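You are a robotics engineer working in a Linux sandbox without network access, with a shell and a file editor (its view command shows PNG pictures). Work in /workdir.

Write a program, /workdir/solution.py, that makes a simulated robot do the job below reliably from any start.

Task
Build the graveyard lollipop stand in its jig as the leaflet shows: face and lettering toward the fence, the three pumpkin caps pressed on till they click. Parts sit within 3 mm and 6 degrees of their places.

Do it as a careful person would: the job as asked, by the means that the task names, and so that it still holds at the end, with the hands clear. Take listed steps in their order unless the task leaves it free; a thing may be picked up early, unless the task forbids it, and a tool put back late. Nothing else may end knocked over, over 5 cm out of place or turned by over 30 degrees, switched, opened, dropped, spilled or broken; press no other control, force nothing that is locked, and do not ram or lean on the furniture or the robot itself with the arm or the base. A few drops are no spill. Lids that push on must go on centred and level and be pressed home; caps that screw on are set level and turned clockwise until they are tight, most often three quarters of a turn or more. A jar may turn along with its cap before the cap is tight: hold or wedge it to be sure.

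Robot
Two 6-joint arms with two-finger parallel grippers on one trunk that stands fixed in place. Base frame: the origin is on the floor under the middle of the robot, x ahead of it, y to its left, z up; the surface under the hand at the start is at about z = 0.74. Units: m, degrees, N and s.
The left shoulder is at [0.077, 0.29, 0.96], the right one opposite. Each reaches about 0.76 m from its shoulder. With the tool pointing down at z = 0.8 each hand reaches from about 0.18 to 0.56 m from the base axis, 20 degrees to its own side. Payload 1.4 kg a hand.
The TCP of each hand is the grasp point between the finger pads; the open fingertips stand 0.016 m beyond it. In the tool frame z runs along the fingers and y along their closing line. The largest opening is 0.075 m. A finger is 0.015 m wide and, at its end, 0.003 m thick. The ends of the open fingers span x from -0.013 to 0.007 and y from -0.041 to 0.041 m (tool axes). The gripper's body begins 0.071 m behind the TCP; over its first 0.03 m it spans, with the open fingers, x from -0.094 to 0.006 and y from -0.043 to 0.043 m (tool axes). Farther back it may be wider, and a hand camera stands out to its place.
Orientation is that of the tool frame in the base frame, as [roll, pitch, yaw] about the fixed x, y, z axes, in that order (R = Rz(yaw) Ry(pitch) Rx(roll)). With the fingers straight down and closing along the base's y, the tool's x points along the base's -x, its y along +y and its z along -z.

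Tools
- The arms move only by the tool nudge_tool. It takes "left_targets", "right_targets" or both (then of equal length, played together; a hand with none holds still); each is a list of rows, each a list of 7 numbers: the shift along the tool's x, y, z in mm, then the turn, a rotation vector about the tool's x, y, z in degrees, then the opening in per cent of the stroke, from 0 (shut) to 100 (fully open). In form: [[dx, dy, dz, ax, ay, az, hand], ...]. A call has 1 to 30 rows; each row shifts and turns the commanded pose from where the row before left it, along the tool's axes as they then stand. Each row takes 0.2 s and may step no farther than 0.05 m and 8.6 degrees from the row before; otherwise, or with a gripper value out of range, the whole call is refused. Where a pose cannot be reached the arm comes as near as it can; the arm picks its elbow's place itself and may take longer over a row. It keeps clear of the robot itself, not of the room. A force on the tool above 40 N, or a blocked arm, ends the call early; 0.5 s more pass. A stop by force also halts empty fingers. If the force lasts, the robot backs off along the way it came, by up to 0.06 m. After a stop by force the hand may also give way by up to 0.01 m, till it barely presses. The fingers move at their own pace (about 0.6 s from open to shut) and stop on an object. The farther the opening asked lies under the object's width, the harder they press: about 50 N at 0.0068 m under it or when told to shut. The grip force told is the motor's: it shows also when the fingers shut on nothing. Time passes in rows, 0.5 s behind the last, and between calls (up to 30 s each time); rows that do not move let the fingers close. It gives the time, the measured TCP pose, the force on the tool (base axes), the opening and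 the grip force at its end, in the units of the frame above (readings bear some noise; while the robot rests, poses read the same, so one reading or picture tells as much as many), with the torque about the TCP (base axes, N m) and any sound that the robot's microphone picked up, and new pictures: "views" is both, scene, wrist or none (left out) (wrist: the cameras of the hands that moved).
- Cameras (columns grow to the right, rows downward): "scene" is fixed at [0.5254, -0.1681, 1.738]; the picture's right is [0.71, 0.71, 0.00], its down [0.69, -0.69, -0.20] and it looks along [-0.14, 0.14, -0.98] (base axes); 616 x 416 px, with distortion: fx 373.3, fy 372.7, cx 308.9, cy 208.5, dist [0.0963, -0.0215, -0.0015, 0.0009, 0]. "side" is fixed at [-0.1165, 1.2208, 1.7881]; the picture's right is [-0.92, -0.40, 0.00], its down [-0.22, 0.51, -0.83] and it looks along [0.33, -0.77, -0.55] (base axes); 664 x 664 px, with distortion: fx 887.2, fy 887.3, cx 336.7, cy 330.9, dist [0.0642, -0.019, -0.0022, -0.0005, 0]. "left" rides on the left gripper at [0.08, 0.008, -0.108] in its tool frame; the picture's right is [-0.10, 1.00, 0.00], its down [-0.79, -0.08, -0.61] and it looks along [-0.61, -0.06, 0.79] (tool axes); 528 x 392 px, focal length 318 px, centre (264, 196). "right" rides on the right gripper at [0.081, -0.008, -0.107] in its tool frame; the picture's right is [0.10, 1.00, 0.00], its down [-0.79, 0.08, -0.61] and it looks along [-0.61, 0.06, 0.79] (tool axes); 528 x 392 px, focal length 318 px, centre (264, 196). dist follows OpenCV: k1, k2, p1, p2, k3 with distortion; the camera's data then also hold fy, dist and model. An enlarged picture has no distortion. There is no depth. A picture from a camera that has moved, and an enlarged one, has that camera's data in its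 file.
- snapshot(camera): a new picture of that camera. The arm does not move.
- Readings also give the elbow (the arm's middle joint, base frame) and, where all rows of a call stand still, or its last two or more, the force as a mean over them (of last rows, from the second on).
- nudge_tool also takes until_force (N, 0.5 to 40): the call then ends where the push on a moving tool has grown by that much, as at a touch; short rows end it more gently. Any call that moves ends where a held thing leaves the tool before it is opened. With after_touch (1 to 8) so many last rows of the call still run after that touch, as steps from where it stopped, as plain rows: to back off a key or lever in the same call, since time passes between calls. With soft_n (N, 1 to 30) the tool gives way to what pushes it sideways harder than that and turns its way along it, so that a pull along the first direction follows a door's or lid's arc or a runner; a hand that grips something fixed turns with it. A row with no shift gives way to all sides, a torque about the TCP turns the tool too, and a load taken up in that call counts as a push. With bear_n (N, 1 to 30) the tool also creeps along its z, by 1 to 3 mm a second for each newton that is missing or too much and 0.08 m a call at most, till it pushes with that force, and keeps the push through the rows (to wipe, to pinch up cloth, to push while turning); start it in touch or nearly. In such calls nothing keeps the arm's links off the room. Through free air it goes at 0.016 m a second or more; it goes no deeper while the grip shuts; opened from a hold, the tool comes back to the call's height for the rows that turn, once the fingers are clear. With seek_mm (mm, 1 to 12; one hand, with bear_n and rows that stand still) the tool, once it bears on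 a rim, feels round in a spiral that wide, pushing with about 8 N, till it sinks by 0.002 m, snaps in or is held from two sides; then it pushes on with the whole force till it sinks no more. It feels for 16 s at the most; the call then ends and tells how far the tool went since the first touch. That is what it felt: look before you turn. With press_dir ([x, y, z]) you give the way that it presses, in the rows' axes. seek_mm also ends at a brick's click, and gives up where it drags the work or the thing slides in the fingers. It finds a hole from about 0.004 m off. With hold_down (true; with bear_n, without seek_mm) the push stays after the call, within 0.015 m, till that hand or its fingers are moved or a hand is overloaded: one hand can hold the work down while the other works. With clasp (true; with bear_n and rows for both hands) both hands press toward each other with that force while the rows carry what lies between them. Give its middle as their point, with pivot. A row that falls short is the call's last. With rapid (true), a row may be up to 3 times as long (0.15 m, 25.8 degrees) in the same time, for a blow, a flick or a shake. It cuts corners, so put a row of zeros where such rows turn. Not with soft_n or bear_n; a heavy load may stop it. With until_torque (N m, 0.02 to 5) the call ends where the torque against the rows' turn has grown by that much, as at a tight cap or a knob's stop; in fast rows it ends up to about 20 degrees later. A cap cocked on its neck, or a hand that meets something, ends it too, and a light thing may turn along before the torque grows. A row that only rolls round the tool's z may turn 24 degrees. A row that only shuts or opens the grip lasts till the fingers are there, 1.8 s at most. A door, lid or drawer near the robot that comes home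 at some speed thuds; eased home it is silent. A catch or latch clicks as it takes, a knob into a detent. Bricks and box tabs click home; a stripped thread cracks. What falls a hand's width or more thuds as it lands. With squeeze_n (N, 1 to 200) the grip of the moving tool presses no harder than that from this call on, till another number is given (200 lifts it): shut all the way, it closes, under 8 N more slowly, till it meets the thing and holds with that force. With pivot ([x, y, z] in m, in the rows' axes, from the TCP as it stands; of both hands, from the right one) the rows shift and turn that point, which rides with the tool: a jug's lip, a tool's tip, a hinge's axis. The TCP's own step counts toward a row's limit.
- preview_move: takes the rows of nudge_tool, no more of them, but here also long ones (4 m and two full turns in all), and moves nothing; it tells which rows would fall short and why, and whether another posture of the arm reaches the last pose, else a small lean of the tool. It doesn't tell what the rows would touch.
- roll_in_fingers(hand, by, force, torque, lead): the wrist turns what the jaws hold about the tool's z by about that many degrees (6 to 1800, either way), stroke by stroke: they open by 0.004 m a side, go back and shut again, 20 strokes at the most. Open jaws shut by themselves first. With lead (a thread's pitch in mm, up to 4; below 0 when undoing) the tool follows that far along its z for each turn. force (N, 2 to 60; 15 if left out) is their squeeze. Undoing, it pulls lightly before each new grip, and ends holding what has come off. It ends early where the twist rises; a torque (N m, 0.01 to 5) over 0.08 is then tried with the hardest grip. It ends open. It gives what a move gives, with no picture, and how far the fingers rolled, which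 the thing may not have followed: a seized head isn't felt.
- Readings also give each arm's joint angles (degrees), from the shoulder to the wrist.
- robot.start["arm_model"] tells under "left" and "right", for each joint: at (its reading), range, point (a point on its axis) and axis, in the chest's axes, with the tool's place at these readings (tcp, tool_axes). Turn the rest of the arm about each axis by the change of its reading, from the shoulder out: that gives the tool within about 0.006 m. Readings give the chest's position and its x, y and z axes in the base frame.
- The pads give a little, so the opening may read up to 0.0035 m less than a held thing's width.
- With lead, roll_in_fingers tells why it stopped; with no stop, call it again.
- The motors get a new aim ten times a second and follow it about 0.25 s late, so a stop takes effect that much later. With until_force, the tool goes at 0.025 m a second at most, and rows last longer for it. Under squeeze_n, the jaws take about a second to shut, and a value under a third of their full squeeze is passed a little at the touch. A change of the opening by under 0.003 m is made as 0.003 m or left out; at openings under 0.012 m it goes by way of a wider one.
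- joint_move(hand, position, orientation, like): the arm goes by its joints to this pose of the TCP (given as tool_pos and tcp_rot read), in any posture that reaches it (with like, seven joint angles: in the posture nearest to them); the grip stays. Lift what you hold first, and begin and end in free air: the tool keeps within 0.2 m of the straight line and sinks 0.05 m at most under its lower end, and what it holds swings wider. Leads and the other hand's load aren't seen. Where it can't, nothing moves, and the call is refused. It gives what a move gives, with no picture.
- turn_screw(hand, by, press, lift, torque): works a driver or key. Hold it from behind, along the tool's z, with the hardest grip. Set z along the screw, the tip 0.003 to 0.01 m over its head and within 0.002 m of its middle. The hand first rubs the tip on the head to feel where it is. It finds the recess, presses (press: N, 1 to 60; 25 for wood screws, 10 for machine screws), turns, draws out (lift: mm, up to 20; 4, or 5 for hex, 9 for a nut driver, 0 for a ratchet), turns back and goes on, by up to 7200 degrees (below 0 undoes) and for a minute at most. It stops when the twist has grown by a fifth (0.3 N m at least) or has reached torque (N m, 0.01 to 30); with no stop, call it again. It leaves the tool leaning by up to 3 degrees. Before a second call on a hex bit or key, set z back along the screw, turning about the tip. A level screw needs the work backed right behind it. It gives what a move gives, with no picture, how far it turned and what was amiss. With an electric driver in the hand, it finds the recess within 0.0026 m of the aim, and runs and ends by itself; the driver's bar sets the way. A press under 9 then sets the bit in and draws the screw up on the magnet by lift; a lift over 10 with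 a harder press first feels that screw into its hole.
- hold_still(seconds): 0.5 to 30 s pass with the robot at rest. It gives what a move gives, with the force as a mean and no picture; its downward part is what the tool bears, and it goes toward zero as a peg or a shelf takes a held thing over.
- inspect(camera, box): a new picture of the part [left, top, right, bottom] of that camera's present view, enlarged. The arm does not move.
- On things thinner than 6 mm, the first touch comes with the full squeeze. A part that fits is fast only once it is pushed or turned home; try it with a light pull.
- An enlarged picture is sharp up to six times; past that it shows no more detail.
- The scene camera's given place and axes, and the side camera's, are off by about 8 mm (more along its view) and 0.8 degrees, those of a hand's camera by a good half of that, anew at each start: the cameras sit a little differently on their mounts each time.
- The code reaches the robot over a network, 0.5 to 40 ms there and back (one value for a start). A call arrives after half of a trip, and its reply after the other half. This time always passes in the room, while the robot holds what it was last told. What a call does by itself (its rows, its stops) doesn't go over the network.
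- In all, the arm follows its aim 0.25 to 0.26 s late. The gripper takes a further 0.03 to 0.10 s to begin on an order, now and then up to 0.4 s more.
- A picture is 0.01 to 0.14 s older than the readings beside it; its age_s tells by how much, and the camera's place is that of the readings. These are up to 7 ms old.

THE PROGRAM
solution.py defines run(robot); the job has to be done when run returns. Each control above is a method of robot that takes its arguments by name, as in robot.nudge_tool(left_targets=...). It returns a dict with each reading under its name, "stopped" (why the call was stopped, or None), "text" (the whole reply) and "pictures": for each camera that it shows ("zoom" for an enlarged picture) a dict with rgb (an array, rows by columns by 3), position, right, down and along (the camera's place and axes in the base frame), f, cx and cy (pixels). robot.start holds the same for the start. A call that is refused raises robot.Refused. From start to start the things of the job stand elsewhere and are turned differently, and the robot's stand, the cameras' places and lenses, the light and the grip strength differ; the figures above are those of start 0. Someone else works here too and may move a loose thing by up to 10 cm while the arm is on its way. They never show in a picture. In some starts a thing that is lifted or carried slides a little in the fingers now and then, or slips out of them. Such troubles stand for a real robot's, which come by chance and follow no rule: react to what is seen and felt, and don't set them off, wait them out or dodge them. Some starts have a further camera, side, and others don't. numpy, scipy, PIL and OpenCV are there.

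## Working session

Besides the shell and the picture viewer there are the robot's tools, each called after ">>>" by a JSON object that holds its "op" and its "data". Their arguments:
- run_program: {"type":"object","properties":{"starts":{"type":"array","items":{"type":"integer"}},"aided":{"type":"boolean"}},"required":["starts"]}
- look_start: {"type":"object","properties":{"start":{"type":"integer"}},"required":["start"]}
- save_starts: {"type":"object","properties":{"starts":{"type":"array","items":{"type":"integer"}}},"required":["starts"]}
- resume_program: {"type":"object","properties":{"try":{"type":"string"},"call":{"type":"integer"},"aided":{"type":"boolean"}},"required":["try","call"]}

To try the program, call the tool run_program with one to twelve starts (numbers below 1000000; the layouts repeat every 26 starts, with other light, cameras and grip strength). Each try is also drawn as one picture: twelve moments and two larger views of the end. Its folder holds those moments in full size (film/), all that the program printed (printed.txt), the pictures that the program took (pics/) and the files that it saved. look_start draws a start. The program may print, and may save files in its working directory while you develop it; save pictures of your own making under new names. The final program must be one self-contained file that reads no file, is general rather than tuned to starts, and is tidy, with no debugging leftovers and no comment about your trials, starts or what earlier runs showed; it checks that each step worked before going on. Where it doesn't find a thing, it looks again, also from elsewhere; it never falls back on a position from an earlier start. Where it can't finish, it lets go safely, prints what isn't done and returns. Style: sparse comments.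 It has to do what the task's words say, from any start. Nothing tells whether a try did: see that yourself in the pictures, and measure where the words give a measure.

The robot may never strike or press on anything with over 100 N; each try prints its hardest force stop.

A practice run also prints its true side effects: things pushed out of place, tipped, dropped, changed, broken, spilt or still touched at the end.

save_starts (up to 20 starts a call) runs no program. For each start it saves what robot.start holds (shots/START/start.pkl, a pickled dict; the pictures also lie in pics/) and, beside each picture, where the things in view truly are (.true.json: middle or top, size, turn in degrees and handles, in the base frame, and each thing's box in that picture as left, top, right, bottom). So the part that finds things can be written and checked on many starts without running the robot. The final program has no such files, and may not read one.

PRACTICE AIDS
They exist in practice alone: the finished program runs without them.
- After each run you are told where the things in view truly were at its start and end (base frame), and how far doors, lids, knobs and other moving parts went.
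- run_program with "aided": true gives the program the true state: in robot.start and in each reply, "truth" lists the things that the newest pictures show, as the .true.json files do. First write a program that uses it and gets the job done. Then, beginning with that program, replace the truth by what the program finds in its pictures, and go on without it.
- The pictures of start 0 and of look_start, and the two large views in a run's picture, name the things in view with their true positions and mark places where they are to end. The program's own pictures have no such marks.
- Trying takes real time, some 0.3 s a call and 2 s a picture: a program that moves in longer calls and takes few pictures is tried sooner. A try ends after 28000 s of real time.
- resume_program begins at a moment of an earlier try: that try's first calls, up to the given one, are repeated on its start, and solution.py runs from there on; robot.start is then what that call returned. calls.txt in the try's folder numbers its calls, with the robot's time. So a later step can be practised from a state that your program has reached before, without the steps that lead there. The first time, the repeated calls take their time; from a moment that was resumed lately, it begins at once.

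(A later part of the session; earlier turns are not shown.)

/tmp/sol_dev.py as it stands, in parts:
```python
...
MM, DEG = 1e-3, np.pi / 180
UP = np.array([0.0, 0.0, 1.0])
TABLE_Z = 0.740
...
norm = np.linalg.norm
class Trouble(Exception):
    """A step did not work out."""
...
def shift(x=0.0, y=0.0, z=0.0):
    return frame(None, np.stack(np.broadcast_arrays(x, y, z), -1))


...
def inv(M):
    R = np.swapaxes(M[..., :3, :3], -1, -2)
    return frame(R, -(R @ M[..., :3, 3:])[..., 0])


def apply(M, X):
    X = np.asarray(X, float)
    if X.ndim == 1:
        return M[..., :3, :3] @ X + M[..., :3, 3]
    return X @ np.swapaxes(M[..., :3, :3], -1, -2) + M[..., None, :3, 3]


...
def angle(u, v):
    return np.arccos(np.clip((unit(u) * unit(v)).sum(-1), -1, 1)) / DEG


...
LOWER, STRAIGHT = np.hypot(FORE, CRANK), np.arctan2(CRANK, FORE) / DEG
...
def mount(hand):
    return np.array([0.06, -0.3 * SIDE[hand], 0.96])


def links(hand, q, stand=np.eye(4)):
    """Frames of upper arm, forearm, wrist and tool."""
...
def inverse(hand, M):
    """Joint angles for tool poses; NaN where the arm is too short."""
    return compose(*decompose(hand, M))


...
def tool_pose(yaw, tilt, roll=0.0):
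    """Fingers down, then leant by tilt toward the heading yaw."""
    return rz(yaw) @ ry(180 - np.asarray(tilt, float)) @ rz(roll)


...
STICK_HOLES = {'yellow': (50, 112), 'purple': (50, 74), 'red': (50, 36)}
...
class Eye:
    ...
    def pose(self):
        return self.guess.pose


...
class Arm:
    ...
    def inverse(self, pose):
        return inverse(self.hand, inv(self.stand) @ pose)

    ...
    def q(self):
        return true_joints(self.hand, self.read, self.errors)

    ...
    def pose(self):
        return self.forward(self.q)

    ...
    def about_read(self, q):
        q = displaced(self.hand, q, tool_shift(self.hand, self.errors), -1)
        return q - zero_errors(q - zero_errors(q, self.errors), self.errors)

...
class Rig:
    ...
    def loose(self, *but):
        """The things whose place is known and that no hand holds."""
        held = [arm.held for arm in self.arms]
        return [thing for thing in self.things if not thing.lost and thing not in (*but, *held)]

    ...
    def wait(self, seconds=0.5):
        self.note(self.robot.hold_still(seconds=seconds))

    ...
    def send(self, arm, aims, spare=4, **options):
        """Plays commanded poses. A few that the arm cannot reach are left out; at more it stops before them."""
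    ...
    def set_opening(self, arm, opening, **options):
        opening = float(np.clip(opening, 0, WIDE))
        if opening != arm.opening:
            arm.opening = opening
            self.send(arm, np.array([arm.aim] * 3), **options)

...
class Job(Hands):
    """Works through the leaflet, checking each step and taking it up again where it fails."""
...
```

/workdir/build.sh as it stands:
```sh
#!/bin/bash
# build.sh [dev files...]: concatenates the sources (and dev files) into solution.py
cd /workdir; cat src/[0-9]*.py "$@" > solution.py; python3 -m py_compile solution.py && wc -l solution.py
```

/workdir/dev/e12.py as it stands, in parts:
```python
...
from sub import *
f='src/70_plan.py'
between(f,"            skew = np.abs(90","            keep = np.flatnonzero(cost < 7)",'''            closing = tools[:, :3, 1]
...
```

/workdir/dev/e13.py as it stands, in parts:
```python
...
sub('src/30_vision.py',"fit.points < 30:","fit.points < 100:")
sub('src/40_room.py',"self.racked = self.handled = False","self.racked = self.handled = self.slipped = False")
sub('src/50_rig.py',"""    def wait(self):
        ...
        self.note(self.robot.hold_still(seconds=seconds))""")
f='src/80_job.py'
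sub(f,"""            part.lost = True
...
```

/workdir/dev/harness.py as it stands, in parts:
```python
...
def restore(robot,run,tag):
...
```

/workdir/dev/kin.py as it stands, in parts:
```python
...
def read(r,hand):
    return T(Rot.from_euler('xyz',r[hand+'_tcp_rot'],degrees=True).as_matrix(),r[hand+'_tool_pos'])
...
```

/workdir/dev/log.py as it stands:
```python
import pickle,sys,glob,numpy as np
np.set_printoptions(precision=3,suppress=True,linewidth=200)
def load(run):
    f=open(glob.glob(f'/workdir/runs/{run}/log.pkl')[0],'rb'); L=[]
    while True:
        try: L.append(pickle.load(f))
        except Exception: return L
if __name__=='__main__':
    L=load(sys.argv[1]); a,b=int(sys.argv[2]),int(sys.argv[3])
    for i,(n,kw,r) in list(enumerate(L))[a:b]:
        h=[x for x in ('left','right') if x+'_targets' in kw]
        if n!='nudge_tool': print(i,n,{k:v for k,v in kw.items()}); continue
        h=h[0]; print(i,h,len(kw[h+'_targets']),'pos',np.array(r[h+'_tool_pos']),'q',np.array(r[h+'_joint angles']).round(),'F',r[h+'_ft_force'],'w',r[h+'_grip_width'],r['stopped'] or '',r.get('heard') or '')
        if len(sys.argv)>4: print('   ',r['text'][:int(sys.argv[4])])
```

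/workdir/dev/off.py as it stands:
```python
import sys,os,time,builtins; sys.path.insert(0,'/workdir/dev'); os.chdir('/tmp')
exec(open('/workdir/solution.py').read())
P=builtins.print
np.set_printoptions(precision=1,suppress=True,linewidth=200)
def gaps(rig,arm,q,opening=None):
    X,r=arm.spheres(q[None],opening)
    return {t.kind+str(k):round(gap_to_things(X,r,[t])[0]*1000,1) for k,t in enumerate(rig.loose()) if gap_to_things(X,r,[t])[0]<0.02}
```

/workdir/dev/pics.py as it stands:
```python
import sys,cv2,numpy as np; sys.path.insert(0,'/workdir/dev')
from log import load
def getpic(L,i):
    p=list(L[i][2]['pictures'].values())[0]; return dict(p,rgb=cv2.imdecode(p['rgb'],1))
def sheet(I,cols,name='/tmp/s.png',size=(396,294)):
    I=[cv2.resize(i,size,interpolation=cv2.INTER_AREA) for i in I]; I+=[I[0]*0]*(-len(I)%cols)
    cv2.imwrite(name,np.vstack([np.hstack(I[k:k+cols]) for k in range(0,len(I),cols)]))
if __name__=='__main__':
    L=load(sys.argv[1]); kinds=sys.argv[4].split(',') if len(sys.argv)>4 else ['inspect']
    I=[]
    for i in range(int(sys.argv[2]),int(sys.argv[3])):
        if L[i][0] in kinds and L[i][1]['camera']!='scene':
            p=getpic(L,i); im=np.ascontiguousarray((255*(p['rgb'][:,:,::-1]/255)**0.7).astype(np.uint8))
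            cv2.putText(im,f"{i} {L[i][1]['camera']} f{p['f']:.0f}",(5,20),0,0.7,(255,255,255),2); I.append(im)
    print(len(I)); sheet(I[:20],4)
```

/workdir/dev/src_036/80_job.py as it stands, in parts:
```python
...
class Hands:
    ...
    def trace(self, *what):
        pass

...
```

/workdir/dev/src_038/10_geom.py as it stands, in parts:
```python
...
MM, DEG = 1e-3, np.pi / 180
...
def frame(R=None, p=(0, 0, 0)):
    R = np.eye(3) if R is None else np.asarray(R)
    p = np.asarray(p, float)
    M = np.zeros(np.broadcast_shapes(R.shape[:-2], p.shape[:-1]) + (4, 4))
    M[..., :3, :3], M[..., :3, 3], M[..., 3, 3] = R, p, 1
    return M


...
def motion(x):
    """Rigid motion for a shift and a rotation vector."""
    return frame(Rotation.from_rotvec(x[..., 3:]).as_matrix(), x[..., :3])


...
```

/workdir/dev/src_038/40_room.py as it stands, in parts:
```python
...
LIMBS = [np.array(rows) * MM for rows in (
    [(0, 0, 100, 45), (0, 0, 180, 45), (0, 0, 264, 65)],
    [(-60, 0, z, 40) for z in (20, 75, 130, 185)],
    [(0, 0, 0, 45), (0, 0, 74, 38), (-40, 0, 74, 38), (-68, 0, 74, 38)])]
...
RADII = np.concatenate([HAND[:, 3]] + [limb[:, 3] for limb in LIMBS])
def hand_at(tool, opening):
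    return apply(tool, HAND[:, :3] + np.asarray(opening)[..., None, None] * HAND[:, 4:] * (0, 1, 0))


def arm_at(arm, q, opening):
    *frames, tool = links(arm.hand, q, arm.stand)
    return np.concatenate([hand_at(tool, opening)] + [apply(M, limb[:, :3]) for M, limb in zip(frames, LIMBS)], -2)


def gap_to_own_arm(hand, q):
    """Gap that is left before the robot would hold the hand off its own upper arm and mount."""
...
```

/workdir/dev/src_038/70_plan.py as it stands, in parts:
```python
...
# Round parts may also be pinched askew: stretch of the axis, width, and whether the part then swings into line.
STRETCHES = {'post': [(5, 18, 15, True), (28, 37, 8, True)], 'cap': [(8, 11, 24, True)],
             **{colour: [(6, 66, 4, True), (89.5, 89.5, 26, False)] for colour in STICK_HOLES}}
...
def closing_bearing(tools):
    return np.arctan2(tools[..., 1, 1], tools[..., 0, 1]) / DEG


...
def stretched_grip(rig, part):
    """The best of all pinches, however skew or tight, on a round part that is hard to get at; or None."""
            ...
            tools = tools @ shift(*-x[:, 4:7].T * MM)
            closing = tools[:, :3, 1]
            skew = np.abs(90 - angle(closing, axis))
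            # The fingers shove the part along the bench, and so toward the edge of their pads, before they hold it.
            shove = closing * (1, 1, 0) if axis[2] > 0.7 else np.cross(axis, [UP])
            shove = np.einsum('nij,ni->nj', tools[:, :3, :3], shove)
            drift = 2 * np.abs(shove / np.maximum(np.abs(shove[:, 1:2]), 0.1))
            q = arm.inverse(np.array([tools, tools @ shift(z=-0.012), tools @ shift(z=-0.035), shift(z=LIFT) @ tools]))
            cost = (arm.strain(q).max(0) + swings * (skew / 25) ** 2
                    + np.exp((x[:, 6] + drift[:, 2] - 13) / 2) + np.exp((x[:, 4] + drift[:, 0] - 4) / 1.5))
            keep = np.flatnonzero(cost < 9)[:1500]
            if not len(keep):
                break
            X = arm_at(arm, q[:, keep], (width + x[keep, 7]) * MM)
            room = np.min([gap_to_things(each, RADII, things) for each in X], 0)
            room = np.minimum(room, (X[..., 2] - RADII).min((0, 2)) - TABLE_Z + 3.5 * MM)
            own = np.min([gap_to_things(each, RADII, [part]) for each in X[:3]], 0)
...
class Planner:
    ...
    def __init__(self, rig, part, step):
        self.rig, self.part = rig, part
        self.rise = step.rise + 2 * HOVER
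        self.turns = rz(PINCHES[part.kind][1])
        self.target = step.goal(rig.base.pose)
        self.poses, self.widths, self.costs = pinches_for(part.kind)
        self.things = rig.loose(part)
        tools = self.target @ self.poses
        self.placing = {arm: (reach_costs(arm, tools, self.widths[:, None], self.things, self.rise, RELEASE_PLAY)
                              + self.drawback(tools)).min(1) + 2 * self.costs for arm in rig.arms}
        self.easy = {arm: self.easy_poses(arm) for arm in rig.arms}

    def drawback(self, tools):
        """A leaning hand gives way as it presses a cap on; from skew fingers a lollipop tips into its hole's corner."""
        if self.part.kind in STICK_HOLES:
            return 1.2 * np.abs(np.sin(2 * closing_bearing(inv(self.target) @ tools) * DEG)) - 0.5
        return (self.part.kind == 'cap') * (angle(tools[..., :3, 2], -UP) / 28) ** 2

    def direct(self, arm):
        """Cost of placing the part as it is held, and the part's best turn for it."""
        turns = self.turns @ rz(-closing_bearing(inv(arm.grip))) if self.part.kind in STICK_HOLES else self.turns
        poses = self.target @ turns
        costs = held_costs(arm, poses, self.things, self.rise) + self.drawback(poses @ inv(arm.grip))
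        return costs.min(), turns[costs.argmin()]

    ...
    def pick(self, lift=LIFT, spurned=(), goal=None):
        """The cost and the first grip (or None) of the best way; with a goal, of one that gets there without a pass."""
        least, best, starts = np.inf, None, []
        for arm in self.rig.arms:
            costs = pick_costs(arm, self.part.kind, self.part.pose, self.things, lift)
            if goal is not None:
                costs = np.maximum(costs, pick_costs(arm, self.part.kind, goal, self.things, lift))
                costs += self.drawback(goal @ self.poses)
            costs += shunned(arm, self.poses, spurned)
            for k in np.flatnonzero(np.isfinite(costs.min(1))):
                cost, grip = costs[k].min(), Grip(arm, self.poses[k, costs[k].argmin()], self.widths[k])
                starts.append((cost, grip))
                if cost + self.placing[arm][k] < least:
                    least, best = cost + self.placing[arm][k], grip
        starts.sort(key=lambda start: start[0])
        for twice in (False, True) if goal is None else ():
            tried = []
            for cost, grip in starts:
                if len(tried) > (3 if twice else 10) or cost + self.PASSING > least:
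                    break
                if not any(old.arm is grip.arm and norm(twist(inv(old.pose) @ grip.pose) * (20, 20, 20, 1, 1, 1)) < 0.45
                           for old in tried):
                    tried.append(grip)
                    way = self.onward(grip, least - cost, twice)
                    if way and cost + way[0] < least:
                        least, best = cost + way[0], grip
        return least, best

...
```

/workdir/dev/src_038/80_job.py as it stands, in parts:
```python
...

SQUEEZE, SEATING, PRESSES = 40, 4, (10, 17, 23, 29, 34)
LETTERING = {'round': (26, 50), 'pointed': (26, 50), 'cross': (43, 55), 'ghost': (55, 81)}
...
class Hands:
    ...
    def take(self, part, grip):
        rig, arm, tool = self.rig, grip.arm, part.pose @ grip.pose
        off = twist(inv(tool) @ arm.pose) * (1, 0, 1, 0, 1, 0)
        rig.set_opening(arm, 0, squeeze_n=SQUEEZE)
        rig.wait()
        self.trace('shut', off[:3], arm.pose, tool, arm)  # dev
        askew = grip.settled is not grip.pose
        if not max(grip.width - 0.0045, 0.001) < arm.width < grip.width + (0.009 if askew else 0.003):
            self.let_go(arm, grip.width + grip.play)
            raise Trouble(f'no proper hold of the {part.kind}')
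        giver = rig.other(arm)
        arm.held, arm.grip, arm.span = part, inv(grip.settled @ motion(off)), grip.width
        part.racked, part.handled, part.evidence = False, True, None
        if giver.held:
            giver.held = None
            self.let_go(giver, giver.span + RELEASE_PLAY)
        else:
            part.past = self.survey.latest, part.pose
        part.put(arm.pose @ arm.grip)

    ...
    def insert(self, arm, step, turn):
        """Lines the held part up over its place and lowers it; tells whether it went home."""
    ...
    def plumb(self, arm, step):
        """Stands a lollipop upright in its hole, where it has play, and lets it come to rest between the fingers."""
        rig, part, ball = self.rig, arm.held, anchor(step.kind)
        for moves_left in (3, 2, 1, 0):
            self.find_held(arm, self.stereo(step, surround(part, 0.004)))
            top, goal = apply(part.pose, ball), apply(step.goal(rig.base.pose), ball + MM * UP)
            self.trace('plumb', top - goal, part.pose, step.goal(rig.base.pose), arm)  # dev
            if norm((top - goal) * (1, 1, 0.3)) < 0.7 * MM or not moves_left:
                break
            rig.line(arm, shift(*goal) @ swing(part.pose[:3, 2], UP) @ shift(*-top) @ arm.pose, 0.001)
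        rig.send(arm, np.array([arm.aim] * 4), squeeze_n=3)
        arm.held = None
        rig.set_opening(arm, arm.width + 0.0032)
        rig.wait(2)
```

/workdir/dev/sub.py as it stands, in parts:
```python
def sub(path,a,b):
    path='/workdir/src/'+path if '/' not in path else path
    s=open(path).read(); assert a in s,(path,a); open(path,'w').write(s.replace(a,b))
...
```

```bash
cd /workdir && python3 - <<'E'
import sys; sys.path.insert(0,'dev')
from sub import sub
f='src/70_plan.py'
sub(f,"""                              + self.drawback(tools)).min(1)""","""                              + self.drawback(arm, tools)).min(1)""")
sub(f,'''    def drawback(self, tools):
        """A leaning hand gives way as it presses a cap on; from skew fingers a lollipop tips into its hole's corner."""
        if self.part.kind in STICK_HOLES:
            return 1.2 * np.abs(np.sin(2 * closing_bearing(inv(self.target) @ tools) * DEG)) - 0.5
        return (self.part.kind == 'cap') * (angle(tools[..., :3, 2], -UP) / 28) ** 2
''','''    def drawback(self, arm, tools):
        """Cost of placing the part with these tool poses, beyond that of reaching them.

        A stretched arm aims badly, a leaning hand gives way as it presses a cap on, and from skew fingers a
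        lollipop tips into a corner of its hole.
        """
        bend = np.nan_to_num(arm.about_read(arm.inverse(tools))[..., 2]) - STRAIGHT
        cost = 3 * np.exp(-((bend - 7) / 9) ** 2)
        if self.part.kind in STICK_HOLES:
            return cost + 1.2 * np.abs(np.sin(2 * closing_bearing(inv(self.target) @ tools) * DEG)) - 0.5
        return cost + (self.part.kind == 'cap') * (angle(tools[..., :3, 2], -UP) / 28) ** 2
''')
sub(f,"self.drawback(poses @ inv(arm.grip))","self.drawback(arm, poses @ inv(arm.grip))")
sub(f,"self.drawback(goal @ self.poses)","self.drawback(arm, goal @ self.poses)")
sub(f,"(28, 37, 8, True)","(28, 34, 8, True)")
sub(f,"swings * (skew / 25) ** 2","swings * (skew / 20) ** 2")
sub('src/40_room.py',"""    *frames, tool = links(arm.hand, q, arm.stand)
    return np.concatenate([hand_at(tool, opening)] + [apply(M, limb[:, :3]) for M, limb in zip(frames, LIMBS)], -2)
""","""    *frames, tool = links(arm.hand, q, arm.stand)
    hand = hand_at(tool, opening)
    hand[..., -2:, :] = hand[..., [-1 if arm.hand == 'left' else -2], :]
    return np.concatenate([hand] + [apply(M, limb[:, :3]) for M, limb in zip(frames, LIMBS)], -2)
""")
sub('src/80_job.py',"""        rig.set_opening(arm, 0, squeeze_n=SQUEEZE)
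        rig.wait()
        self.trace('shut', off[:3], arm.pose, tool, arm)  # dev
        askew = grip.settled is not grip.pose
""","""        askew = grip.settled is not grip.pose
        rig.set_opening(arm, 0, squeeze_n=GENTLE if askew else SQUEEZE)
        if askew:
            rig.wait()
            rig.send(arm, np.array([arm.aim] * 3), squeeze_n=SQUEEZE)
        rig.wait()
        self.trace('shut', off[:3], arm.pose, tool, arm)  # dev
""")
sub('src/80_job.py',"SQUEEZE, SEATING, PRESSES = 40, 4,","GENTLE, SQUEEZE, SEATING, PRESSES = 3, 40, 4,")
sub('src/80_job.py',"np.array([arm.aim] * 4), squeeze_n=3)","np.array([arm.aim] * 4), squeeze_n=GENTLE)")
E
./build.sh dev/trace.py dev/harness.py; cat > /tmp/f1.py <<'E'
exec(open('/workdir/dev/rep.py').read())
for run in ('038_start17','037_start56'):
  job=restore(None,run,'w'); rig=job.rig
  post=max([p for p in job.survey.parts if p.kind=='post'],key=lambda p:norm(p.pose[:3,3]-mount('left')))
  P(post.pose[:3,3]*1000)
  def print(*a): P(*a,end=' ')
  for rep in range(3):
    g=stretched_grip(rig,post)
    T=post.pose@g.pose; q=g.arm.inverse(T); X=arm_at(g.arm,q[None],g.width+g.play)[0]
    P('tilt',round(angle(T[:3,2],-UP)),'skew',round(90-angle(T[:3,1],UP)),'read',g.arm.about_read(q).round(),'play',round(g.play*1000),'at',(apply(g.pose,[0,0,.007])*1000).round(1),'floor',((X[:,2]-RADII).min()-TABLE_Z)*1000//.1/10)
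E
python3 /tmp/f1.py
```

```text
3009 solution.py
[791.586 150.324 754.098]
      stretched 3.7 tilt 69 skew -29 read [ 16.  90.  23.   1. 116.  42.] play 30 at [-4.1  1.  32.5] floor 2.0
      stretched 3.8 tilt 69 skew -30 read [ 16.  90.  25.  -0. 116.  44.] play 29 at [-3.3  2.3 32.3] floor 2.8
      stretched 3.7 tilt 69 skew -29 read [ 16.  90.  24.  -1. 117.  42.] play 30 at [-2.9  1.4 35.4] floor 2.4
[736.105  13.298 754.077]
      stretched 2.7 tilt 66 skew 25 read [ 19.  88.  27.   2.  66. -37.] play 28 at [-3.2  0.8 31.4] floor 11.6
      stretched 2.6 tilt 66 skew 23 read [ 19.  88.  25.   4.  65. -36.] play 26 at [-3.1  1.5 33.2] floor 11.9
      stretched 2.4 tilt 66 skew 24 read [ 19.  88.  25.   4.  65. -37.] play 29 at [-2.9  1.1 32.3] floor 11.9
```

```bash
cd /workdir && cat > /tmp/f2.py <<'E'
exec(open('/workdir/dev/rep.py').read())
job=restore(None,'038_start17','w'); rig=job.rig
post=max([p for p in job.survey.parts if p.kind=='post'],key=lambda p:p.pose[0,3]); post.pose=shift(0.79,0.15,0.754)
arm=rig.arms[0]; things=rig.loose(post)
for x in ((-14,68,17),(-16,68,21),(-4,67,-29),(12,69,-32)):
    T=tool_pose(*x); T[:3,3]=apply(post.pose,np.array([0,0,.032])); T=T@shift(z=-0.009)
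    q=arm.inverse(T); X=arm_at(arm,q[None],0.038)
    P(x,q.round(),gaps(rig,arm,q,0.038),((X[0,:,2]-RADII).min()-TABLE_Z)*1000)
for k,t in enumerate(rig.loose()):
    if t.kind in('zone','leaflet'): P(k,t.kind,t.shape.low*1000,t.shape.high*1000)
E
python3 /tmp/f2.py
```

```text
(-14, 68, 17) [ 12.  87.  31.  -5.  88. -17.] {'tray12': np.float64(-17.3), 'post25': np.float64(9.4), 'cap29': np.float64(-0.9)} 2.2490661842274884
(-16, 68, 21) [ 12.  86.  32.  -6.  86. -22.] {'tray12': np.float64(-15.0), 'post25': np.float64(8.5), 'cap29': np.float64(-1.4)} 4.632839988813253
(-4, 67, -29) [12. 86. 31. -4. 97. 33.] {'tray12': np.float64(-14.4), 'post25': np.float64(6.8)} 4.954181345506181
(12, 69, -32) [ 15.  89.  26.  -2. 115.  43.] {'base3': np.float64(20.0), 'zone5': np.float64(6.0), 'tray12': np.float64(10.1), 'post25': np.float64(6.0)} 1.5388612803037827
1 zone [-130. -449.  786.] [164. 449. 858.]
2 zone [-130.  -50.  850.] [  10.   50. 1800.]
4 zone [ -84. -104.  -30.] [ 84. 104. -10.]
5 zone [ -50. -144.  -30.] [ 50. 144. -10.]
6 zone [-500. -520.  -30.] [ 500. -420.  900.]
7 zone [-160.  372.  -30.] [110. 490.  30.]
8 zone [-160.  490.  -30.] [400. 800.  50.]
9 zone [150. 395. -30.] [500. 800. 320.]
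10 leaflet [   0. -208.    0.] [  3. 208. 304.]
```

```bash
cd /workdir && cat > dev/early.py <<'E'
def _stop(s,step): raise Trouble('stop')
Job.begin=_stop
E
./build.sh dev/trace.py dev/early.py dev/harness.py
```

```text
3011 solution.py
```

>>> {"op": "run_program", "data": {"starts": [43,69,95,82]}}

```text
start 43: the program ran to its end; ended at 412 s after 225 calls; force stops 0; side effects: none; picture: runs/041_start43/film.png
truly, at the start (base frame, m): pegged tree half middle [0.533, -0.344, 0.816], turned -77.0 degrees; forked tree half middle [0.599, -0.328, 0.817], turned -77.0 degrees; round gravestone middle [0.406, -0.414, 0.782], turned -77.0 degrees; cross gravestone middle [0.474, -0.398, 0.788], turned -77.0 degrees; pointed gravestone middle [0.388, -0.337, 0.786], turned -77.0 degrees; plywood ghost middle [0.456, -0.321, 0.796], turned -77.0 degrees; fence post middle [0.493, 0.072, 0.768], turned 39.0 degrees; fence post middle [0.79, 0.15, 0.768], turned 127.0 degrees; fence post middle [0.42, 0.243, 0.768], turned 129.0 degrees; fence rail middle [0.483, -0.078, 0.756], turned -86.0 degrees; yellow ball lollipop middle [0.353, 0.138, 0.748], turned 105.0 degrees; purple ball lollipop middle [0.38, -0.111, 0.748], turned -170.0 degrees; red ball lollipop middle [0.385, 0.039, 0.748], turned 160.0 degrees; pumpkin cap middle [0.501, 0.236, 0.771], turned -90.0 degrees; pumpkin cap middle [0.566, 0.237, 0.771], turned -90.0 degrees; pumpkin cap middle [0.631, 0.237, 0.771], turned -90.0 degrees
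truly, at the end (base frame, m): pegged tree half middle [0.533, -0.344, 0.816], turned -77.0 degrees; forked tree half middle [0.599, -0.328, 0.817], turned -77.0 degrees; round gravestone middle [0.406, -0.414, 0.782], turned -77.0 degrees; cross gravestone middle [0.474, -0.398, 0.788], turned -77.0 degrees; pointed gravestone middle [0.388, -0.337, 0.786], turned -77.0 degrees; plywood ghost middle [0.456, -0.321, 0.796], turned -77.0 degrees; fence post middle [0.493, 0.072, 0.768], turned 39.0 degrees; fence post middle [0.312, -0.167, 0.768], turned 51.0 degrees; fence post middle [0.42, 0.243, 0.768], turned 129.0 degrees; fence rail middle [0.483, -0.078, 0.756], turned -86.0 degrees; yellow ball lollipop middle [0.353, 0.138, 0.748], turned 105.0 degrees; purple ball lollipop middle [0.38, -0.111, 0.748], turned -170.0 degrees; red ball lollipop middle [0.385, 0.039, 0.748], turned 160.0 degrees; pumpkin cap middle [0.501, 0.236, 0.771], turned -90.0 degrees; pumpkin cap middle [0.566, 0.237, 0.771], turned -90.0 degrees; pumpkin cap middle [0.631, 0.237, 0.771], turned -90.0 degrees
stop
Not done: pegged, forked, yellow, purple, red, ghost, round, pointed, cross, post, post, post, rail, cap, cap, cap
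calls 225 real 376 in calls 238

start 69: the program ran to its end; ended at 506 s after 306 calls; force stops 0; side effects: none; picture: runs/041_start69/film.png
truly, at the start (base frame, m): pegged tree half middle [0.533, -0.344, 0.816], turned -77.0 degrees; forked tree half middle [0.599, -0.328, 0.817], turned -77.0 degrees; round gravestone middle [0.406, -0.414, 0.782], turned -77.0 degrees; cross gravestone middle [0.474, -0.398, 0.788], turned -77.0 degrees; pointed gravestone middle [0.388, -0.337, 0.786], turned -77.0 degrees; plywood ghost middle [0.456, -0.321, 0.796], turned -77.0 degrees; fence post middle [0.493, 0.072, 0.768], turned 39.0 degrees; fence post middle [0.79, 0.15, 0.768], turned 127.0 degrees; fence post middle [0.42, 0.243, 0.768], turned 129.0 degrees; fence rail middle [0.483, -0.078, 0.756], turned -86.0 degrees; yellow ball lollipop middle [0.353, 0.138, 0.748], turned 105.0 degrees; purple ball lollipop middle [0.38, -0.111, 0.748], turned -170.0 degrees; red ball lollipop middle [0.385, 0.039, 0.748], turned 160.0 degrees; pumpkin cap middle [0.501, 0.236, 0.771], turned -90.0 degrees; pumpkin cap middle [0.566, 0.237, 0.771], turned -90.0 degrees; pumpkin cap middle [0.631, 0.237, 0.771], turned -90.0 degrees
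truly, at the end (base frame, m): pegged tree half middle [0.533, -0.344, 0.816], turned -77.0 degrees; forked tree half middle [0.599, -0.328, 0.817], turned -77.0 degrees; round gravestone middle [0.406, -0.414, 0.782], turned -77.0 degrees; cross gravestone middle [0.474, -0.398, 0.788], turned -77.0 degrees; pointed gravestone middle [0.388, -0.337, 0.786], turned -77.0 degrees; plywood ghost middle [0.456, -0.321, 0.796], turned -77.0 degrees; fence post middle [0.493, 0.072, 0.768], turned 39.0 degrees; fence post middle [0.857, 0.166, 0.748], turned -176.0 degrees; fence post middle [0.42, 0.243, 0.768], turned 129.0 degrees; fence rail middle [0.483, -0.078, 0.756], turned -86.0 degrees; yellow ball lollipop middle [0.353, 0.138, 0.748], turned 105.0 degrees; purple ball lollipop middle [0.38, -0.111, 0.748], turned -170.0 degrees; red ball lollipop middle [0.385, 0.039, 0.748], turned 160.0 degrees; pumpkin cap middle [0.501, 0.236, 0.771], turned -90.0 degrees; pumpkin cap middle [0.566, 0.237, 0.771], turned -90.0 degrees; pumpkin cap middle [0.631, 0.237, 0.771], turned -90.0 degrees
no proper hold of the post
no proper hold of the post
no proper hold of the post
stop
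Not done: pegged, forked, yellow, purple, red, ghost, round, pointed, cross, post, post, post, rail, cap, cap, cap
calls 306 real 416 in calls 269

start 95: the program ran to its end; ended at 366 s after 217 calls; force stops 0; side effects: none; picture: runs/041_start95/film.png
truly, at the start (base frame, m): pegged tree half middle [0.533, -0.344, 0.816], turned -77.0 degrees; forked tree half middle [0.599, -0.328, 0.817], turned -77.0 degrees; round gravestone middle [0.406, -0.414, 0.782], turned -77.0 degrees; cross gravestone middle [0.474, -0.398, 0.788], turned -77.0 degrees; pointed gravestone middle [0.388, -0.337, 0.786], turned -77.0 degrees; plywood ghost middle [0.456, -0.321, 0.796], turned -77.0 degrees; fence post middle [0.493, 0.072, 0.768], turned 39.0 degrees; fence post middle [0.79, 0.15, 0.768], turned 127.0 degrees; fence post middle [0.42, 0.243, 0.768], turned 129.0 degrees; fence rail middle [0.483, -0.078, 0.756], turned -86.0 degrees; yellow ball lollipop middle [0.353, 0.138, 0.748], turned 105.0 degrees; purple ball lollipop middle [0.38, -0.111, 0.748], turned -170.0 degrees; red ball lollipop middle [0.385, 0.039, 0.748], turned 160.0 degrees; pumpkin cap middle [0.501, 0.236, 0.771], turned -90.0 degrees; pumpkin cap middle [0.566, 0.237, 0.771], turned -90.0 degrees; pumpkin cap middle [0.631, 0.237, 0.771], turned -90.0 degrees
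truly, at the end (base frame, m): pegged tree half middle [0.533, -0.344, 0.816], turned -77.0 degrees; forked tree half middle [0.599, -0.328, 0.817], turned -77.0 degrees; round gravestone middle [0.406, -0.414, 0.782], turned -77.0 degrees; cross gravestone middle [0.474, -0.398, 0.788], turned -77.0 degrees; pointed gravestone middle [0.388, -0.337, 0.786], turned -77.0 degrees; plywood ghost middle [0.456, -0.321, 0.796], turned -77.0 degrees; fence post middle [0.493, 0.072, 0.768], turned 39.0 degrees; fence post middle [0.312, 0.231, 0.747], turned 169.0 degrees; fence post middle [0.42, 0.243, 0.768], turned 129.0 degrees; fence rail middle [0.483, -0.078, 0.756], turned -86.0 degrees; yellow ball lollipop middle [0.353, 0.138, 0.748], turned 105.0 degrees; purple ball lollipop middle [0.38, -0.111, 0.748], turned -170.0 degrees; red ball lollipop middle [0.385, 0.039, 0.748], turned 160.0 degrees; pumpkin cap middle [0.501, 0.236, 0.771], turned -90.0 degrees; pumpkin cap middle [0.566, 0.237, 0.771], turned -90.0 degrees; pumpkin cap middle [0.631, 0.237, 0.771], turned -90.0 degrees
stop
Not done: pegged, forked, yellow, purple, red, ghost, round, pointed, cross, post, post, post, rail, cap, cap, cap
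calls 217 real 329 in calls 210

start 82: the program ran to its end; ended at 546 s after 301 calls; force stops 0; side effects: none; picture: runs/041_start82/film.png
truly, at the start (base frame, m): pegged tree half middle [0.616, -0.364, 0.816], turned -93.0 degrees; forked tree half middle [0.684, -0.367, 0.817], turned -93.0 degrees; round gravestone middle [0.475, -0.397, 0.782], turned -93.0 degrees; cross gravestone middle [0.545, -0.4, 0.788], turned -93.0 degrees; pointed gravestone middle [0.478, -0.317, 0.786], turned -93.0 degrees; plywood ghost middle [0.548, -0.321, 0.796], turned -93.0 degrees; fence post middle [0.42, -0.113, 0.768], turned 100.0 degrees; fence post middle [0.369, -0.055, 0.768], turned -16.0 degrees; fence post middle [0.736, 0.014, 0.768], turned -140.0 degrees; fence rail middle [0.48, -0.094, 0.756], turned -88.0 degrees; yellow ball lollipop middle [0.332, 0.049, 0.748], turned 67.0 degrees; purple ball lollipop middle [0.761, 0.187, 0.748], turned 40.0 degrees; red ball lollipop middle [0.429, 0.037, 0.748], turned -146.0 degrees; pumpkin cap middle [0.479, 0.224, 0.771], turned -90.0 degrees; pumpkin cap middle [0.544, 0.224, 0.771], turned -90.0 degrees; pumpkin cap middle [0.609, 0.224, 0.771], turned -90.0 degrees
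truly, at the end (base frame, m): pegged tree half middle [0.616, -0.364, 0.816], turned -93.0 degrees; forked tree half middle [0.684, -0.367, 0.817], turned -93.0 degrees; round gravestone middle [0.475, -0.397, 0.782], turned -93.0 degrees; cross gravestone middle [0.545, -0.4, 0.788], turned -93.0 degrees; pointed gravestone middle [0.478, -0.317, 0.786], turned -93.0 degrees; plywood ghost middle [0.548, -0.321, 0.796], turned -93.0 degrees; fence post middle [0.42, -0.113, 0.768], turned 100.0 degrees; fence post middle [0.369, -0.055, 0.768], turned -16.0 degrees; fence post middle [0.314, -0.137, 0.768], turned -164.0 degrees; fence rail middle [0.48, -0.094, 0.756], turned -88.0 degrees; yellow ball lollipop middle [0.332, 0.049, 0.748], turned 67.0 degrees; purple ball lollipop middle [0.31, -0.24, 0.749], turned -102.0 degrees; red ball lollipop middle [0.429, 0.037, 0.748], turned -146.0 degrees; pumpkin cap middle [0.479, 0.224, 0.771], turned -90.0 degrees; pumpkin cap middle [0.544, 0.224, 0.771], turned -90.0 degrees; pumpkin cap middle [0.609, 0.224, 0.771], turned -90.0 degrees
stop
Not done: pegged, forked, yellow, purple, red, ghost, round, pointed, cross, post, post, post, rail, cap, cap, cap
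calls 301 real 518 in calls 327
```

```bash
cd /workdir && for s in 43 69 95 82; do echo == $s; grep -A6 "\] pick .* post" runs/041_start$s/trace.txt | sed 's/  */ /g; s/\[ /[/g' | cut -c1-110 | head -24; done; python3 dev/log.py 041_start69 150 200 | grep -v preview | cut -c1-120 | tail -22;  python3 dev/pics.py 041_start69 160 200 inspect
```

```text
== 43
 [158] pick left post w8 play 30 tilt 69 at [-1. 2. 34.]
 fit 33 post sup 0.90 n 518 z [-0. -0.1 0.1 -0.2 0.1 0. ] sd 1.24
 fit 34 post sup 0.90 n 1295 z [0.1 0. -0. 0.1 -0.1 -0. ] sd 0.84
 fit 35 post sup 0.91 n 536 z [0. 0.4 -0.1 -0.1 0.1 0. ] sd 1.08
 shut [2.4 0. 0.6] [-0.7 -0.1 -0.2 -0.2 0.2 -0.2] F [0.1 0.5 0.3] w 6.7 
 [187] present left
 fit 36 post sup 0.90 n 782 z [1.5 -0.1 -0.3 0. -0.9 0. ] sd 1.23
== 69
 [148] pick left post w8 play 25 tilt 69 at [-2. 3. 34.]
 fit 33 post sup 0.89 n 508 z [0.2 0.1 0.1 -0.2 0.1 0. ] sd 1.36
 fit 34 post sup 0.89 n 1284 z [-0.1 -0.1 0. 0.1 -0.1 0.1] sd 0.87
 fit 35 post sup 0.92 n 535 z [0.5 0. -0.2 -0.3 0.7 -0. ] sd 1.20
 shut [-15.1 -0. -3.5] [-11.1 -8. -2.7 0.7 -0.6 -0.3] F [0.1 0.2 0.5] w 0.6 
 [175] let_go left w 0.6 F [0.1 0.2 0.5]
no proper hold of the post
--
 [207] pick left post w8 play 12 tilt 42 at [-7. 2. 35.]
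 fit 42 post sup 0.75 n 512 z [-0.1 0.1 -0.1 -0.1 -0. -0.1] sd 1.59
 fit 43 post sup 0.74 n 1191 z [0.1 0.1 -0.1 0.1 0. 0.1] sd 1.05
 fit 44 post sup 0.71 n 588 z [-0.1 0.3 -0.2 0.8 0.6 -1.1] sd 0.97
 shut [0.8 0. -0.1] [-0.2 1.1 0.7 -0.1 -0.1 -0.2] F [0.2 0. 0. ] w 0.0 
 [232] let_go left w 0.0 F [0.2 0. 0. ]
no proper hold of the post
--
 [264] pick left post w8 play 7 tilt 54 at [-4. 3. 32.]
 fit 51 post sup 0.78 n 507 z [0.3 0.5 -0.3 -0.4 -0. -0. ] sd 1.21
 fit 52 post sup 0.76 n 1154 z [-0.1 -0.1 0.1 -0. 0. -0.1] sd 0.87
 fit 53 post sup 0.09 n 480 z [-0.8 -0. -1.4 -0.4 -0. 0.1] sd 1.61
 shut [0.1 -0. -0.6] [-0.4 -1.6 -0.4 0.1 -0.1 -0.1] F [-1.8 0.6 0.9] w 0.0 
 [287] let_go left w 0.0 F [-1.8 0.6 0.9]
no proper hold of the post
== 95
 [151] pick left post w8 play 30 tilt 68 at [-2. 2. 30.]
 fit 33 post sup 0.89 n 496 z [0.3 0.6 0.3 -0.2 0.1 0. ] sd 1.71
 fit 34 post sup 0.89 n 1204 z [-0.3 -0.1 0. 0.1 -0.1 0.2] sd 0.95
 fit 35 post sup 0.87 n 546 z [0.2 -0.4 -0.1 -0.1 0. -0. ] sd 1.13
 shut [0.6 -0. 0.5] [-1.8 -2. 0.2 0. -0. -0. ] F [-0.9 -0.1 -0.8] w 6.4 
 [178] present left
 fit 36 post sup 0.85 n 814 z [1.6 -0.2 1.3 0.1 4.9 -0.3] sd 1.23
== 82
 [236] pick left post w8 play 30 tilt 67 at [-3. 1. 33.]
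 fit 46 post sup 0.89 n 499 z [0.3 -0.3 0.5 0.2 0. -0.1] sd 1.32
 fit 47 post sup 0.90 n 1216 z [-0.1 0.2 0. -0.2 -0.1 -0.1] sd 0.90
 fit 48 post sup 0.89 n 528 z [-0.6 -0.6 0.8 0.3 0.1 0. ] sd 1.10
 shut [-0.1 0. -0.3] [-2. 0.3 0.3 -0.3 -0.4 -0. ] F [1.5 -0.5 0.9] w 6.5 
 [265] present left
 fit 49 post sup 0.61 n 739 z [1. 0.1 0.3 0. 0.4 0.2] sd 1.34
171 left 10 pos [0.785 0.146 0.814] q [ 16.  91.   0.  17.   6. 117.  42.] F [-1.5, 0.9, 1.2] w 0.0332  
172 left 3 pos [0.783 0.147 0.809] q [ 16.  92.   0.  15.   7. 117.  42.] F [-1.5, 0.3, 1.1] w 0.0006  
173 hold_still {'seconds': 0.5}
174 left 3 pos [0.783 0.147 0.809] q [ 16.  92.   0.  15.   7. 117.  42.] F [-1.5, -0.5, 0.5] w 0.0006  
175 hold_still {'seconds': 0.5}
177 left 9 pos [0.784 0.146 0.814] q [ 16.  92.   0.  15.   7. 116.  42.] F [-1.2, 0.5, 1.9] w 0.0006  
178 left 3 pos [0.782 0.147 0.805] q [ 16.  92.   0.  15.   7. 116.  42.] F [-0.2, -0.2, 0.2] w 0.0346  
180 left 8 pos [0.783 0.147 0.813] q [ 16.  91.   0.  17.   7. 116.  42.] F [-2.7, -0.1, 1.6] w 0.0346  
182 left 16 pos [0.747 0.141 0.825] q [ 17.  71.   0.  56. -12. 118.  43.] F [-0.7, -1.0, -0.4] w 0.0346  
183 hold_still {'seconds': 0.5}
185 left 30 pos [0.197 0.302 1.024] q [  3. -47.   0. 124.  72.  93.   1.] F [0.6, 1.6, 1.5] w 0.0346  
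187 left 7 pos [0.195 0.303 1.025] q [  3. -47.   0. 124.  73.  93.   1.] F [-0.3, 1.5, -0.2] w 0.0346  
188 snapshot {'camera': 'scene'}
189 inspect {'camera': 'scene', 'box': [150, 114, 355, 252]}
190 inspect {'camera': 'scene', 'box': [349, 114, 555, 252]}
191 inspect {'camera': 'scene', 'box': [138, 246, 343, 385]}
192 inspect {'camera': 'scene', 'box': [337, 246, 543, 385]}
193 left 3 pos [0.195 0.303 1.025] q [  2. -47.   0. 124.  73.  93.   1.] F [-0.5, 0.1, -0.8] w 0.0746  
195 left 30 pos [0.725 0.19  0.825] q [ 13.  70.   0.  44.  26.  89. -92.] F [-7.5, 1.6, -0.3] w 0.0746  
197 left 6 pos [0.726 0.188 0.827] q [ 13.  70.   0.  42.  27.  89. -91.] F [-0.6, -0.9, -1.0] w 0.0746  
198 hold_still {'seconds': 0.5}
199 snapshot {'camera': 'left'}
1
```

View /tmp/s.png

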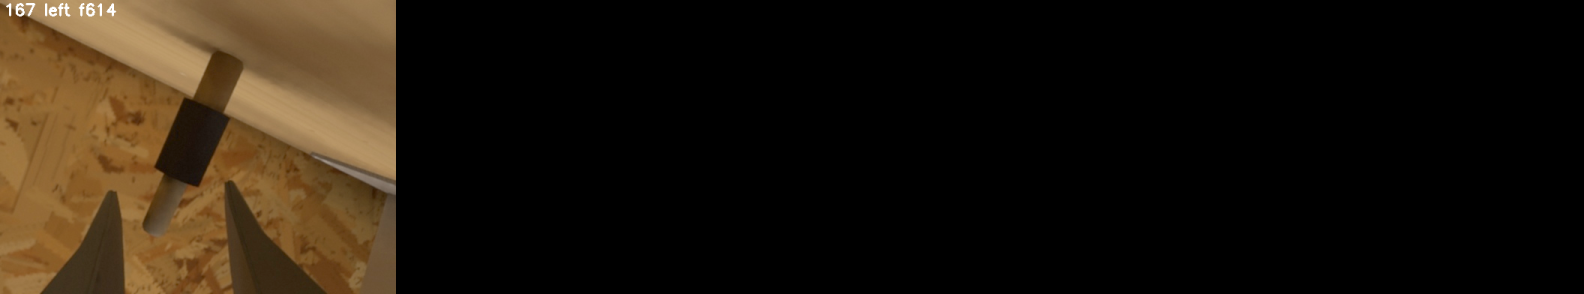

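```bash
cd /workdir && cat > /tmp/f4.py <<'E'
exec(open('/workdir/dev/rep.py').read())
def trace(run,a,b,hand='left'):
    L=load(run); 
    def rd(r): return frame(Rotation.from_euler('xyz',r[hand+'_tcp_rot'],degrees=True).as_matrix(),np.array(r[hand+'_tool_pos']))
    T=rd(L[0][2])
    for i,(n,kw,r) in enumerate(L[:b]):
        if n=='nudge_tool' and hand+'_targets' in kw:
            R=np.array(kw[hand+'_targets']); el=[]
            for row in R: T=T@motion(np.r_[row[:3]*MM,row[3:6]*DEG]); el.append(inverse(hand,T)[2])
            if r['stopped']: T=rd(r)
            if i>=a: P(i,len(R),'cmd',(T[:3,3]*1000).round(),inverse(hand,T).round(1),'got',((rd(r)-T)[:3,3]*1000).round(1),np.delete(r[hand+'_joint angles'],2),'min el',round(np.nanmin(el)) if np.isfinite(el).any() else None,np.isnan(el).sum(), r['text'][:0])
    return L
L=trace('041_start69',148,173); P(L[171][2]['text'][:300]); P(L[170][2]['text'][:300])
L=trace('038_start21',2153,2196)
E
python3 /tmp/f4.py; sed -n 186,232p src/10_geom.py
```

```text
150 30 cmd [739. 138. 813.] [ 18.   70.5  59.1 -15.6 119.2  42.3] got [ 1.5 -0.5  2.9] [ 17.9  70.6  58.3 -15.2 119.1  42.3] min el 59 0 
152 12 cmd [739. 138. 813.] [ 18.   70.5  59.1 -15.6 119.2  42.3] got [ 0.1  0.4 -2. ] [ 17.9  70.9  58.5 -15.  119.2  42.6] min el 58 0 
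156 3 cmd [739. 138. 813.] [ 18.   70.5  59.1 -15.6 119.2  42.3] got [-0.1  0.5 -2.4] [ 17.9  70.9  58.5 -14.9 119.2  42.6] min el 59 0 
158 15 cmd [763. 142. 805.] [ 16.9  78.7  44.5  -9.7 118.1  41.6] got [ 0.   0.5 -3.2] [ 16.9  79.3  43.7  -9.3 118.3  41.4] min el 43 0 
160 12 cmd [763. 142. 806.] [ 16.8  78.5  44.6  -9.4 117.9  42. ] got [ 0.2  0.2 -3.9] [ 16.8  79.3  43.5  -8.8 118.   41.9] min el 43 0 
162 11 cmd [781. 146. 800.] [ 16.   88.4  25.6  -0.6 117.3  41.5] got [ 1.   0.4 -0.3] [ 15.9  90.   22.2   1.2 117.3  41.5] min el 25 0 
164 9 cmd [780. 146. 796.] [ 16.   88.7  25.5  -0.6 117.4  41.4] got [-0.2 -0.4 -2.8] [ 16.1  89.5  24.4  -0.2 117.4  41.5] min el 25 0 
169 9 cmd [781. 147. 798.] [ 15.7  91.8  17.3   5.9 116.7  42.2] got [ -4.2  -0.1 -15.3] [ 15.8  93.4  16.7   6.4 116.9  42.3] min el 17 0 
171 10 cmd [784. 147. 811.] [ 15.6   nan   nan   nan 116.5  42.2] got [ 0.6 -0.8  3.4] [ 15.7  91.   16.9   5.5 116.8  42.3] min el 16 9 
172 3 cmd [784. 147. 811.] [ 15.6   nan   nan   nan 116.5  42.2] got [-1.   0.  -2.1] [ 15.7  92.2  15.    7.  116.6  42.2] min el None 3 
clock: 298.4
left_tool_pos: [0.7849, 0.1464, 0.8142]
left_tcp_rot: [-126.0, 53.0, -107.1]
left_ft_force: [-1.5, 0.9, 1.2]
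left_ft_torque: [-0.02, -0.05, 0.0]
left_grip_width: 0.0332
left_grasp_force: 0.1
left_joint angles: [15.7, 91.0, 0.0, 16.9, 5.5, 116.8, 42.3]
left_elbow: [0.3331, 0.2231, 0.9549
every row is in reach
2153 13 cmd [525. 300. 803.] [ 0.2 44.4 83.6 34.9 95.  16.6] got [ 0.3 -1.7 -0.5] [ 0.5 44.6 83.2 35.2 95.3 17. ] min el 83 0 
2155 30 cmd [495. -23. 845.] [ 35.7  64.4  36.2  62.3  81.5 -21.5] got [ 0.6 -2.   1.1] [ 35.9  65.1  34.7  62.9  81.6 -21.3] min el 35 0 
2156 1 cmd [495. -23. 845.] [ 35.7  64.4  36.2  62.3  81.5 -21.5] got [ 0.6 -2.   1.1] [ 35.9  65.1  34.7  62.9  81.6 -21.3] min el 36 0 
2166 13 cmd [497. -23. 835.] [ 35.2  69.1  29.2  66.   80.3 -21.3] got [ 1.8 -1.6 -0.6] [ 35.2  71.5  24.8  68.1  80.3 -21.2] min el 28 0 
2168 12 cmd [496. -23. 836.] [ 35.3  67.9  31.3  65.   80.3 -21.3] got [ 1.  -1.9 -0.1] [ 35.4  70.6  26.1  67.7  80.3 -21.2] min el 30 0 
2170 12 cmd [496. -23. 836.] [ 35.3  67.6  32.   64.4  80.5 -21.2] got [ 1.  -1.8 -2.4] [ 35.4  70.   27.9  66.4  80.6 -21. ] min el 31 0 
2178 12 cmd [493. -23. 840.] [ 35.7  70.1  26.   69.   81.1 -21.1] got [ 0.2 -1.1 -0.9] [ 35.8  72.7  21.1  71.7  81.3 -21. ] min el 26 0 
2180 12 cmd [494. -24. 838.] [ 35.7  71.   24.7  69.5  81.  -21. ] got [ 0.  -1.5 -0.1] [ 35.8  74.9  16.8  73.6  81.  -20.7] min el 24 0 
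2182 12 cmd [494. -24. 838.] [ 35.7  71.2  24.4  69.7  81.1 -21.2] got [ 0.7 -2.4  1. ] [ 35.8  73.5  19.6  72.   81.2 -20.9] min el 24 0 
2190 12 cmd [489. -21. 837.] [ 35.9  72.4  21.9  72.5  81.7 -21.2] got [-0.1 -1.4 -0.7] [ 36.1  75.9  14.9  76.   81.8 -21.2] min el 22 0 
2192 12 cmd [490. -22. 839.] [ 35.9  72.4  21.7  72.4  81.7 -21. ] got [ 1.2 -0.3 -0.3] [ 35.9  75.   16.4  74.9  81.9 -20.7] min el 22 0 
2194 12 cmd [488. -23. 838.] [ 36.1  73.   20.4  73.2  81.6 -21.2] got [-1.6 -0.6 -2. ] [ 36.2  73.8  19.3  73.9  81.7 -20.9] min el 20 0 
    turn = np.arctan2(w[..., 1], w[..., 0]) / DEG
    R = rz(-turn) @ M
    lean = np.arcsin(np.clip(-R[..., 1, 2], -1, 1)) / DEG
    pitch = np.arctan2(R[..., 0, 2], R[..., 2, 2]) / DEG % 360
    R = rx(-lean) @ ry(-pitch) @ R
    roll = np.arctan2(R[..., 1, 0], R[..., 0, 0]) / DEG
    u = np.hypot(w[..., 0], w[..., 1]) - SHOULDER - WRIST * np.sin(pitch * DEG)
    v = w[..., 2] - WRIST * np.cos(pitch * DEG)
    return s * turn, np.arctan2(u, v), np.hypot(u, v), pitch, 90 + s * lean, s * roll


def compose(first, slope, length, pitch, fifth, sixth):
    k = (length ** 2 - UPPER ** 2 - LOWER ** 2) / (2 * UPPER * LOWER)
    bend = np.arccos(np.where(np.abs(k) <= 1, k, np.nan))
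    lift = (slope - np.arctan2(LOWER * np.sin(bend), UPPER + LOWER * np.cos(bend))) / DEG
    elbow = bend / DEG + STRAIGHT
    return np.stack([first, lift, elbow, pitch - lift - elbow, fifth, sixth], -1)


def inverse(hand, M):
    """Joint angles for tool poses; NaN where the arm is too short."""
    return compose(*decompose(hand, M))


def displaced(hand, q, by, sign=1):
    """Joint angles with the tool shifted. Along a nearly straight arm the shift fades away."""
    first, slope, length, *rest = decompose(hand, frame(None, sign * by) @ forward(hand, q))
    before = np.sqrt(UPPER ** 2 + LOWER ** 2 + 2 * UPPER * LOWER * np.cos((q[..., 2] - STRAIGHT) * DEG))
    soft = 2 * MM + 0.7 * np.maximum(by[..., 0], 0)
    slack = soft * np.log1p(np.expm1((UPPER + LOWER - before) / soft) * np.exp((before - length) / soft))
    return compose(first, slope, UPPER + LOWER - np.maximum(slack, 1e-9), *rest)


def wrist_radius(q):
    """How far the wrist stands before the first joint's axis."""
    leans = np.cumsum(q[..., 1:4], -1) - (0, STRAIGHT, 0)
    return SHOULDER + np.sin(leans * DEG) @ (UPPER, LOWER, WRIST)


def jacobian(hand, q):
    """Shift and turn of the tool, in base axes, per radian of each joint."""
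    tool = forward(hand, q)
    moved = twist(inv(tool) @ forward(hand, q + 0.01 * np.eye(6))) / (0.01 * DEG)
    return np.c_[moved[:, :3] @ tool[:3, :3].T, moved[:, 3:] @ tool[:3, :3].T].T


def gravity(q):
```

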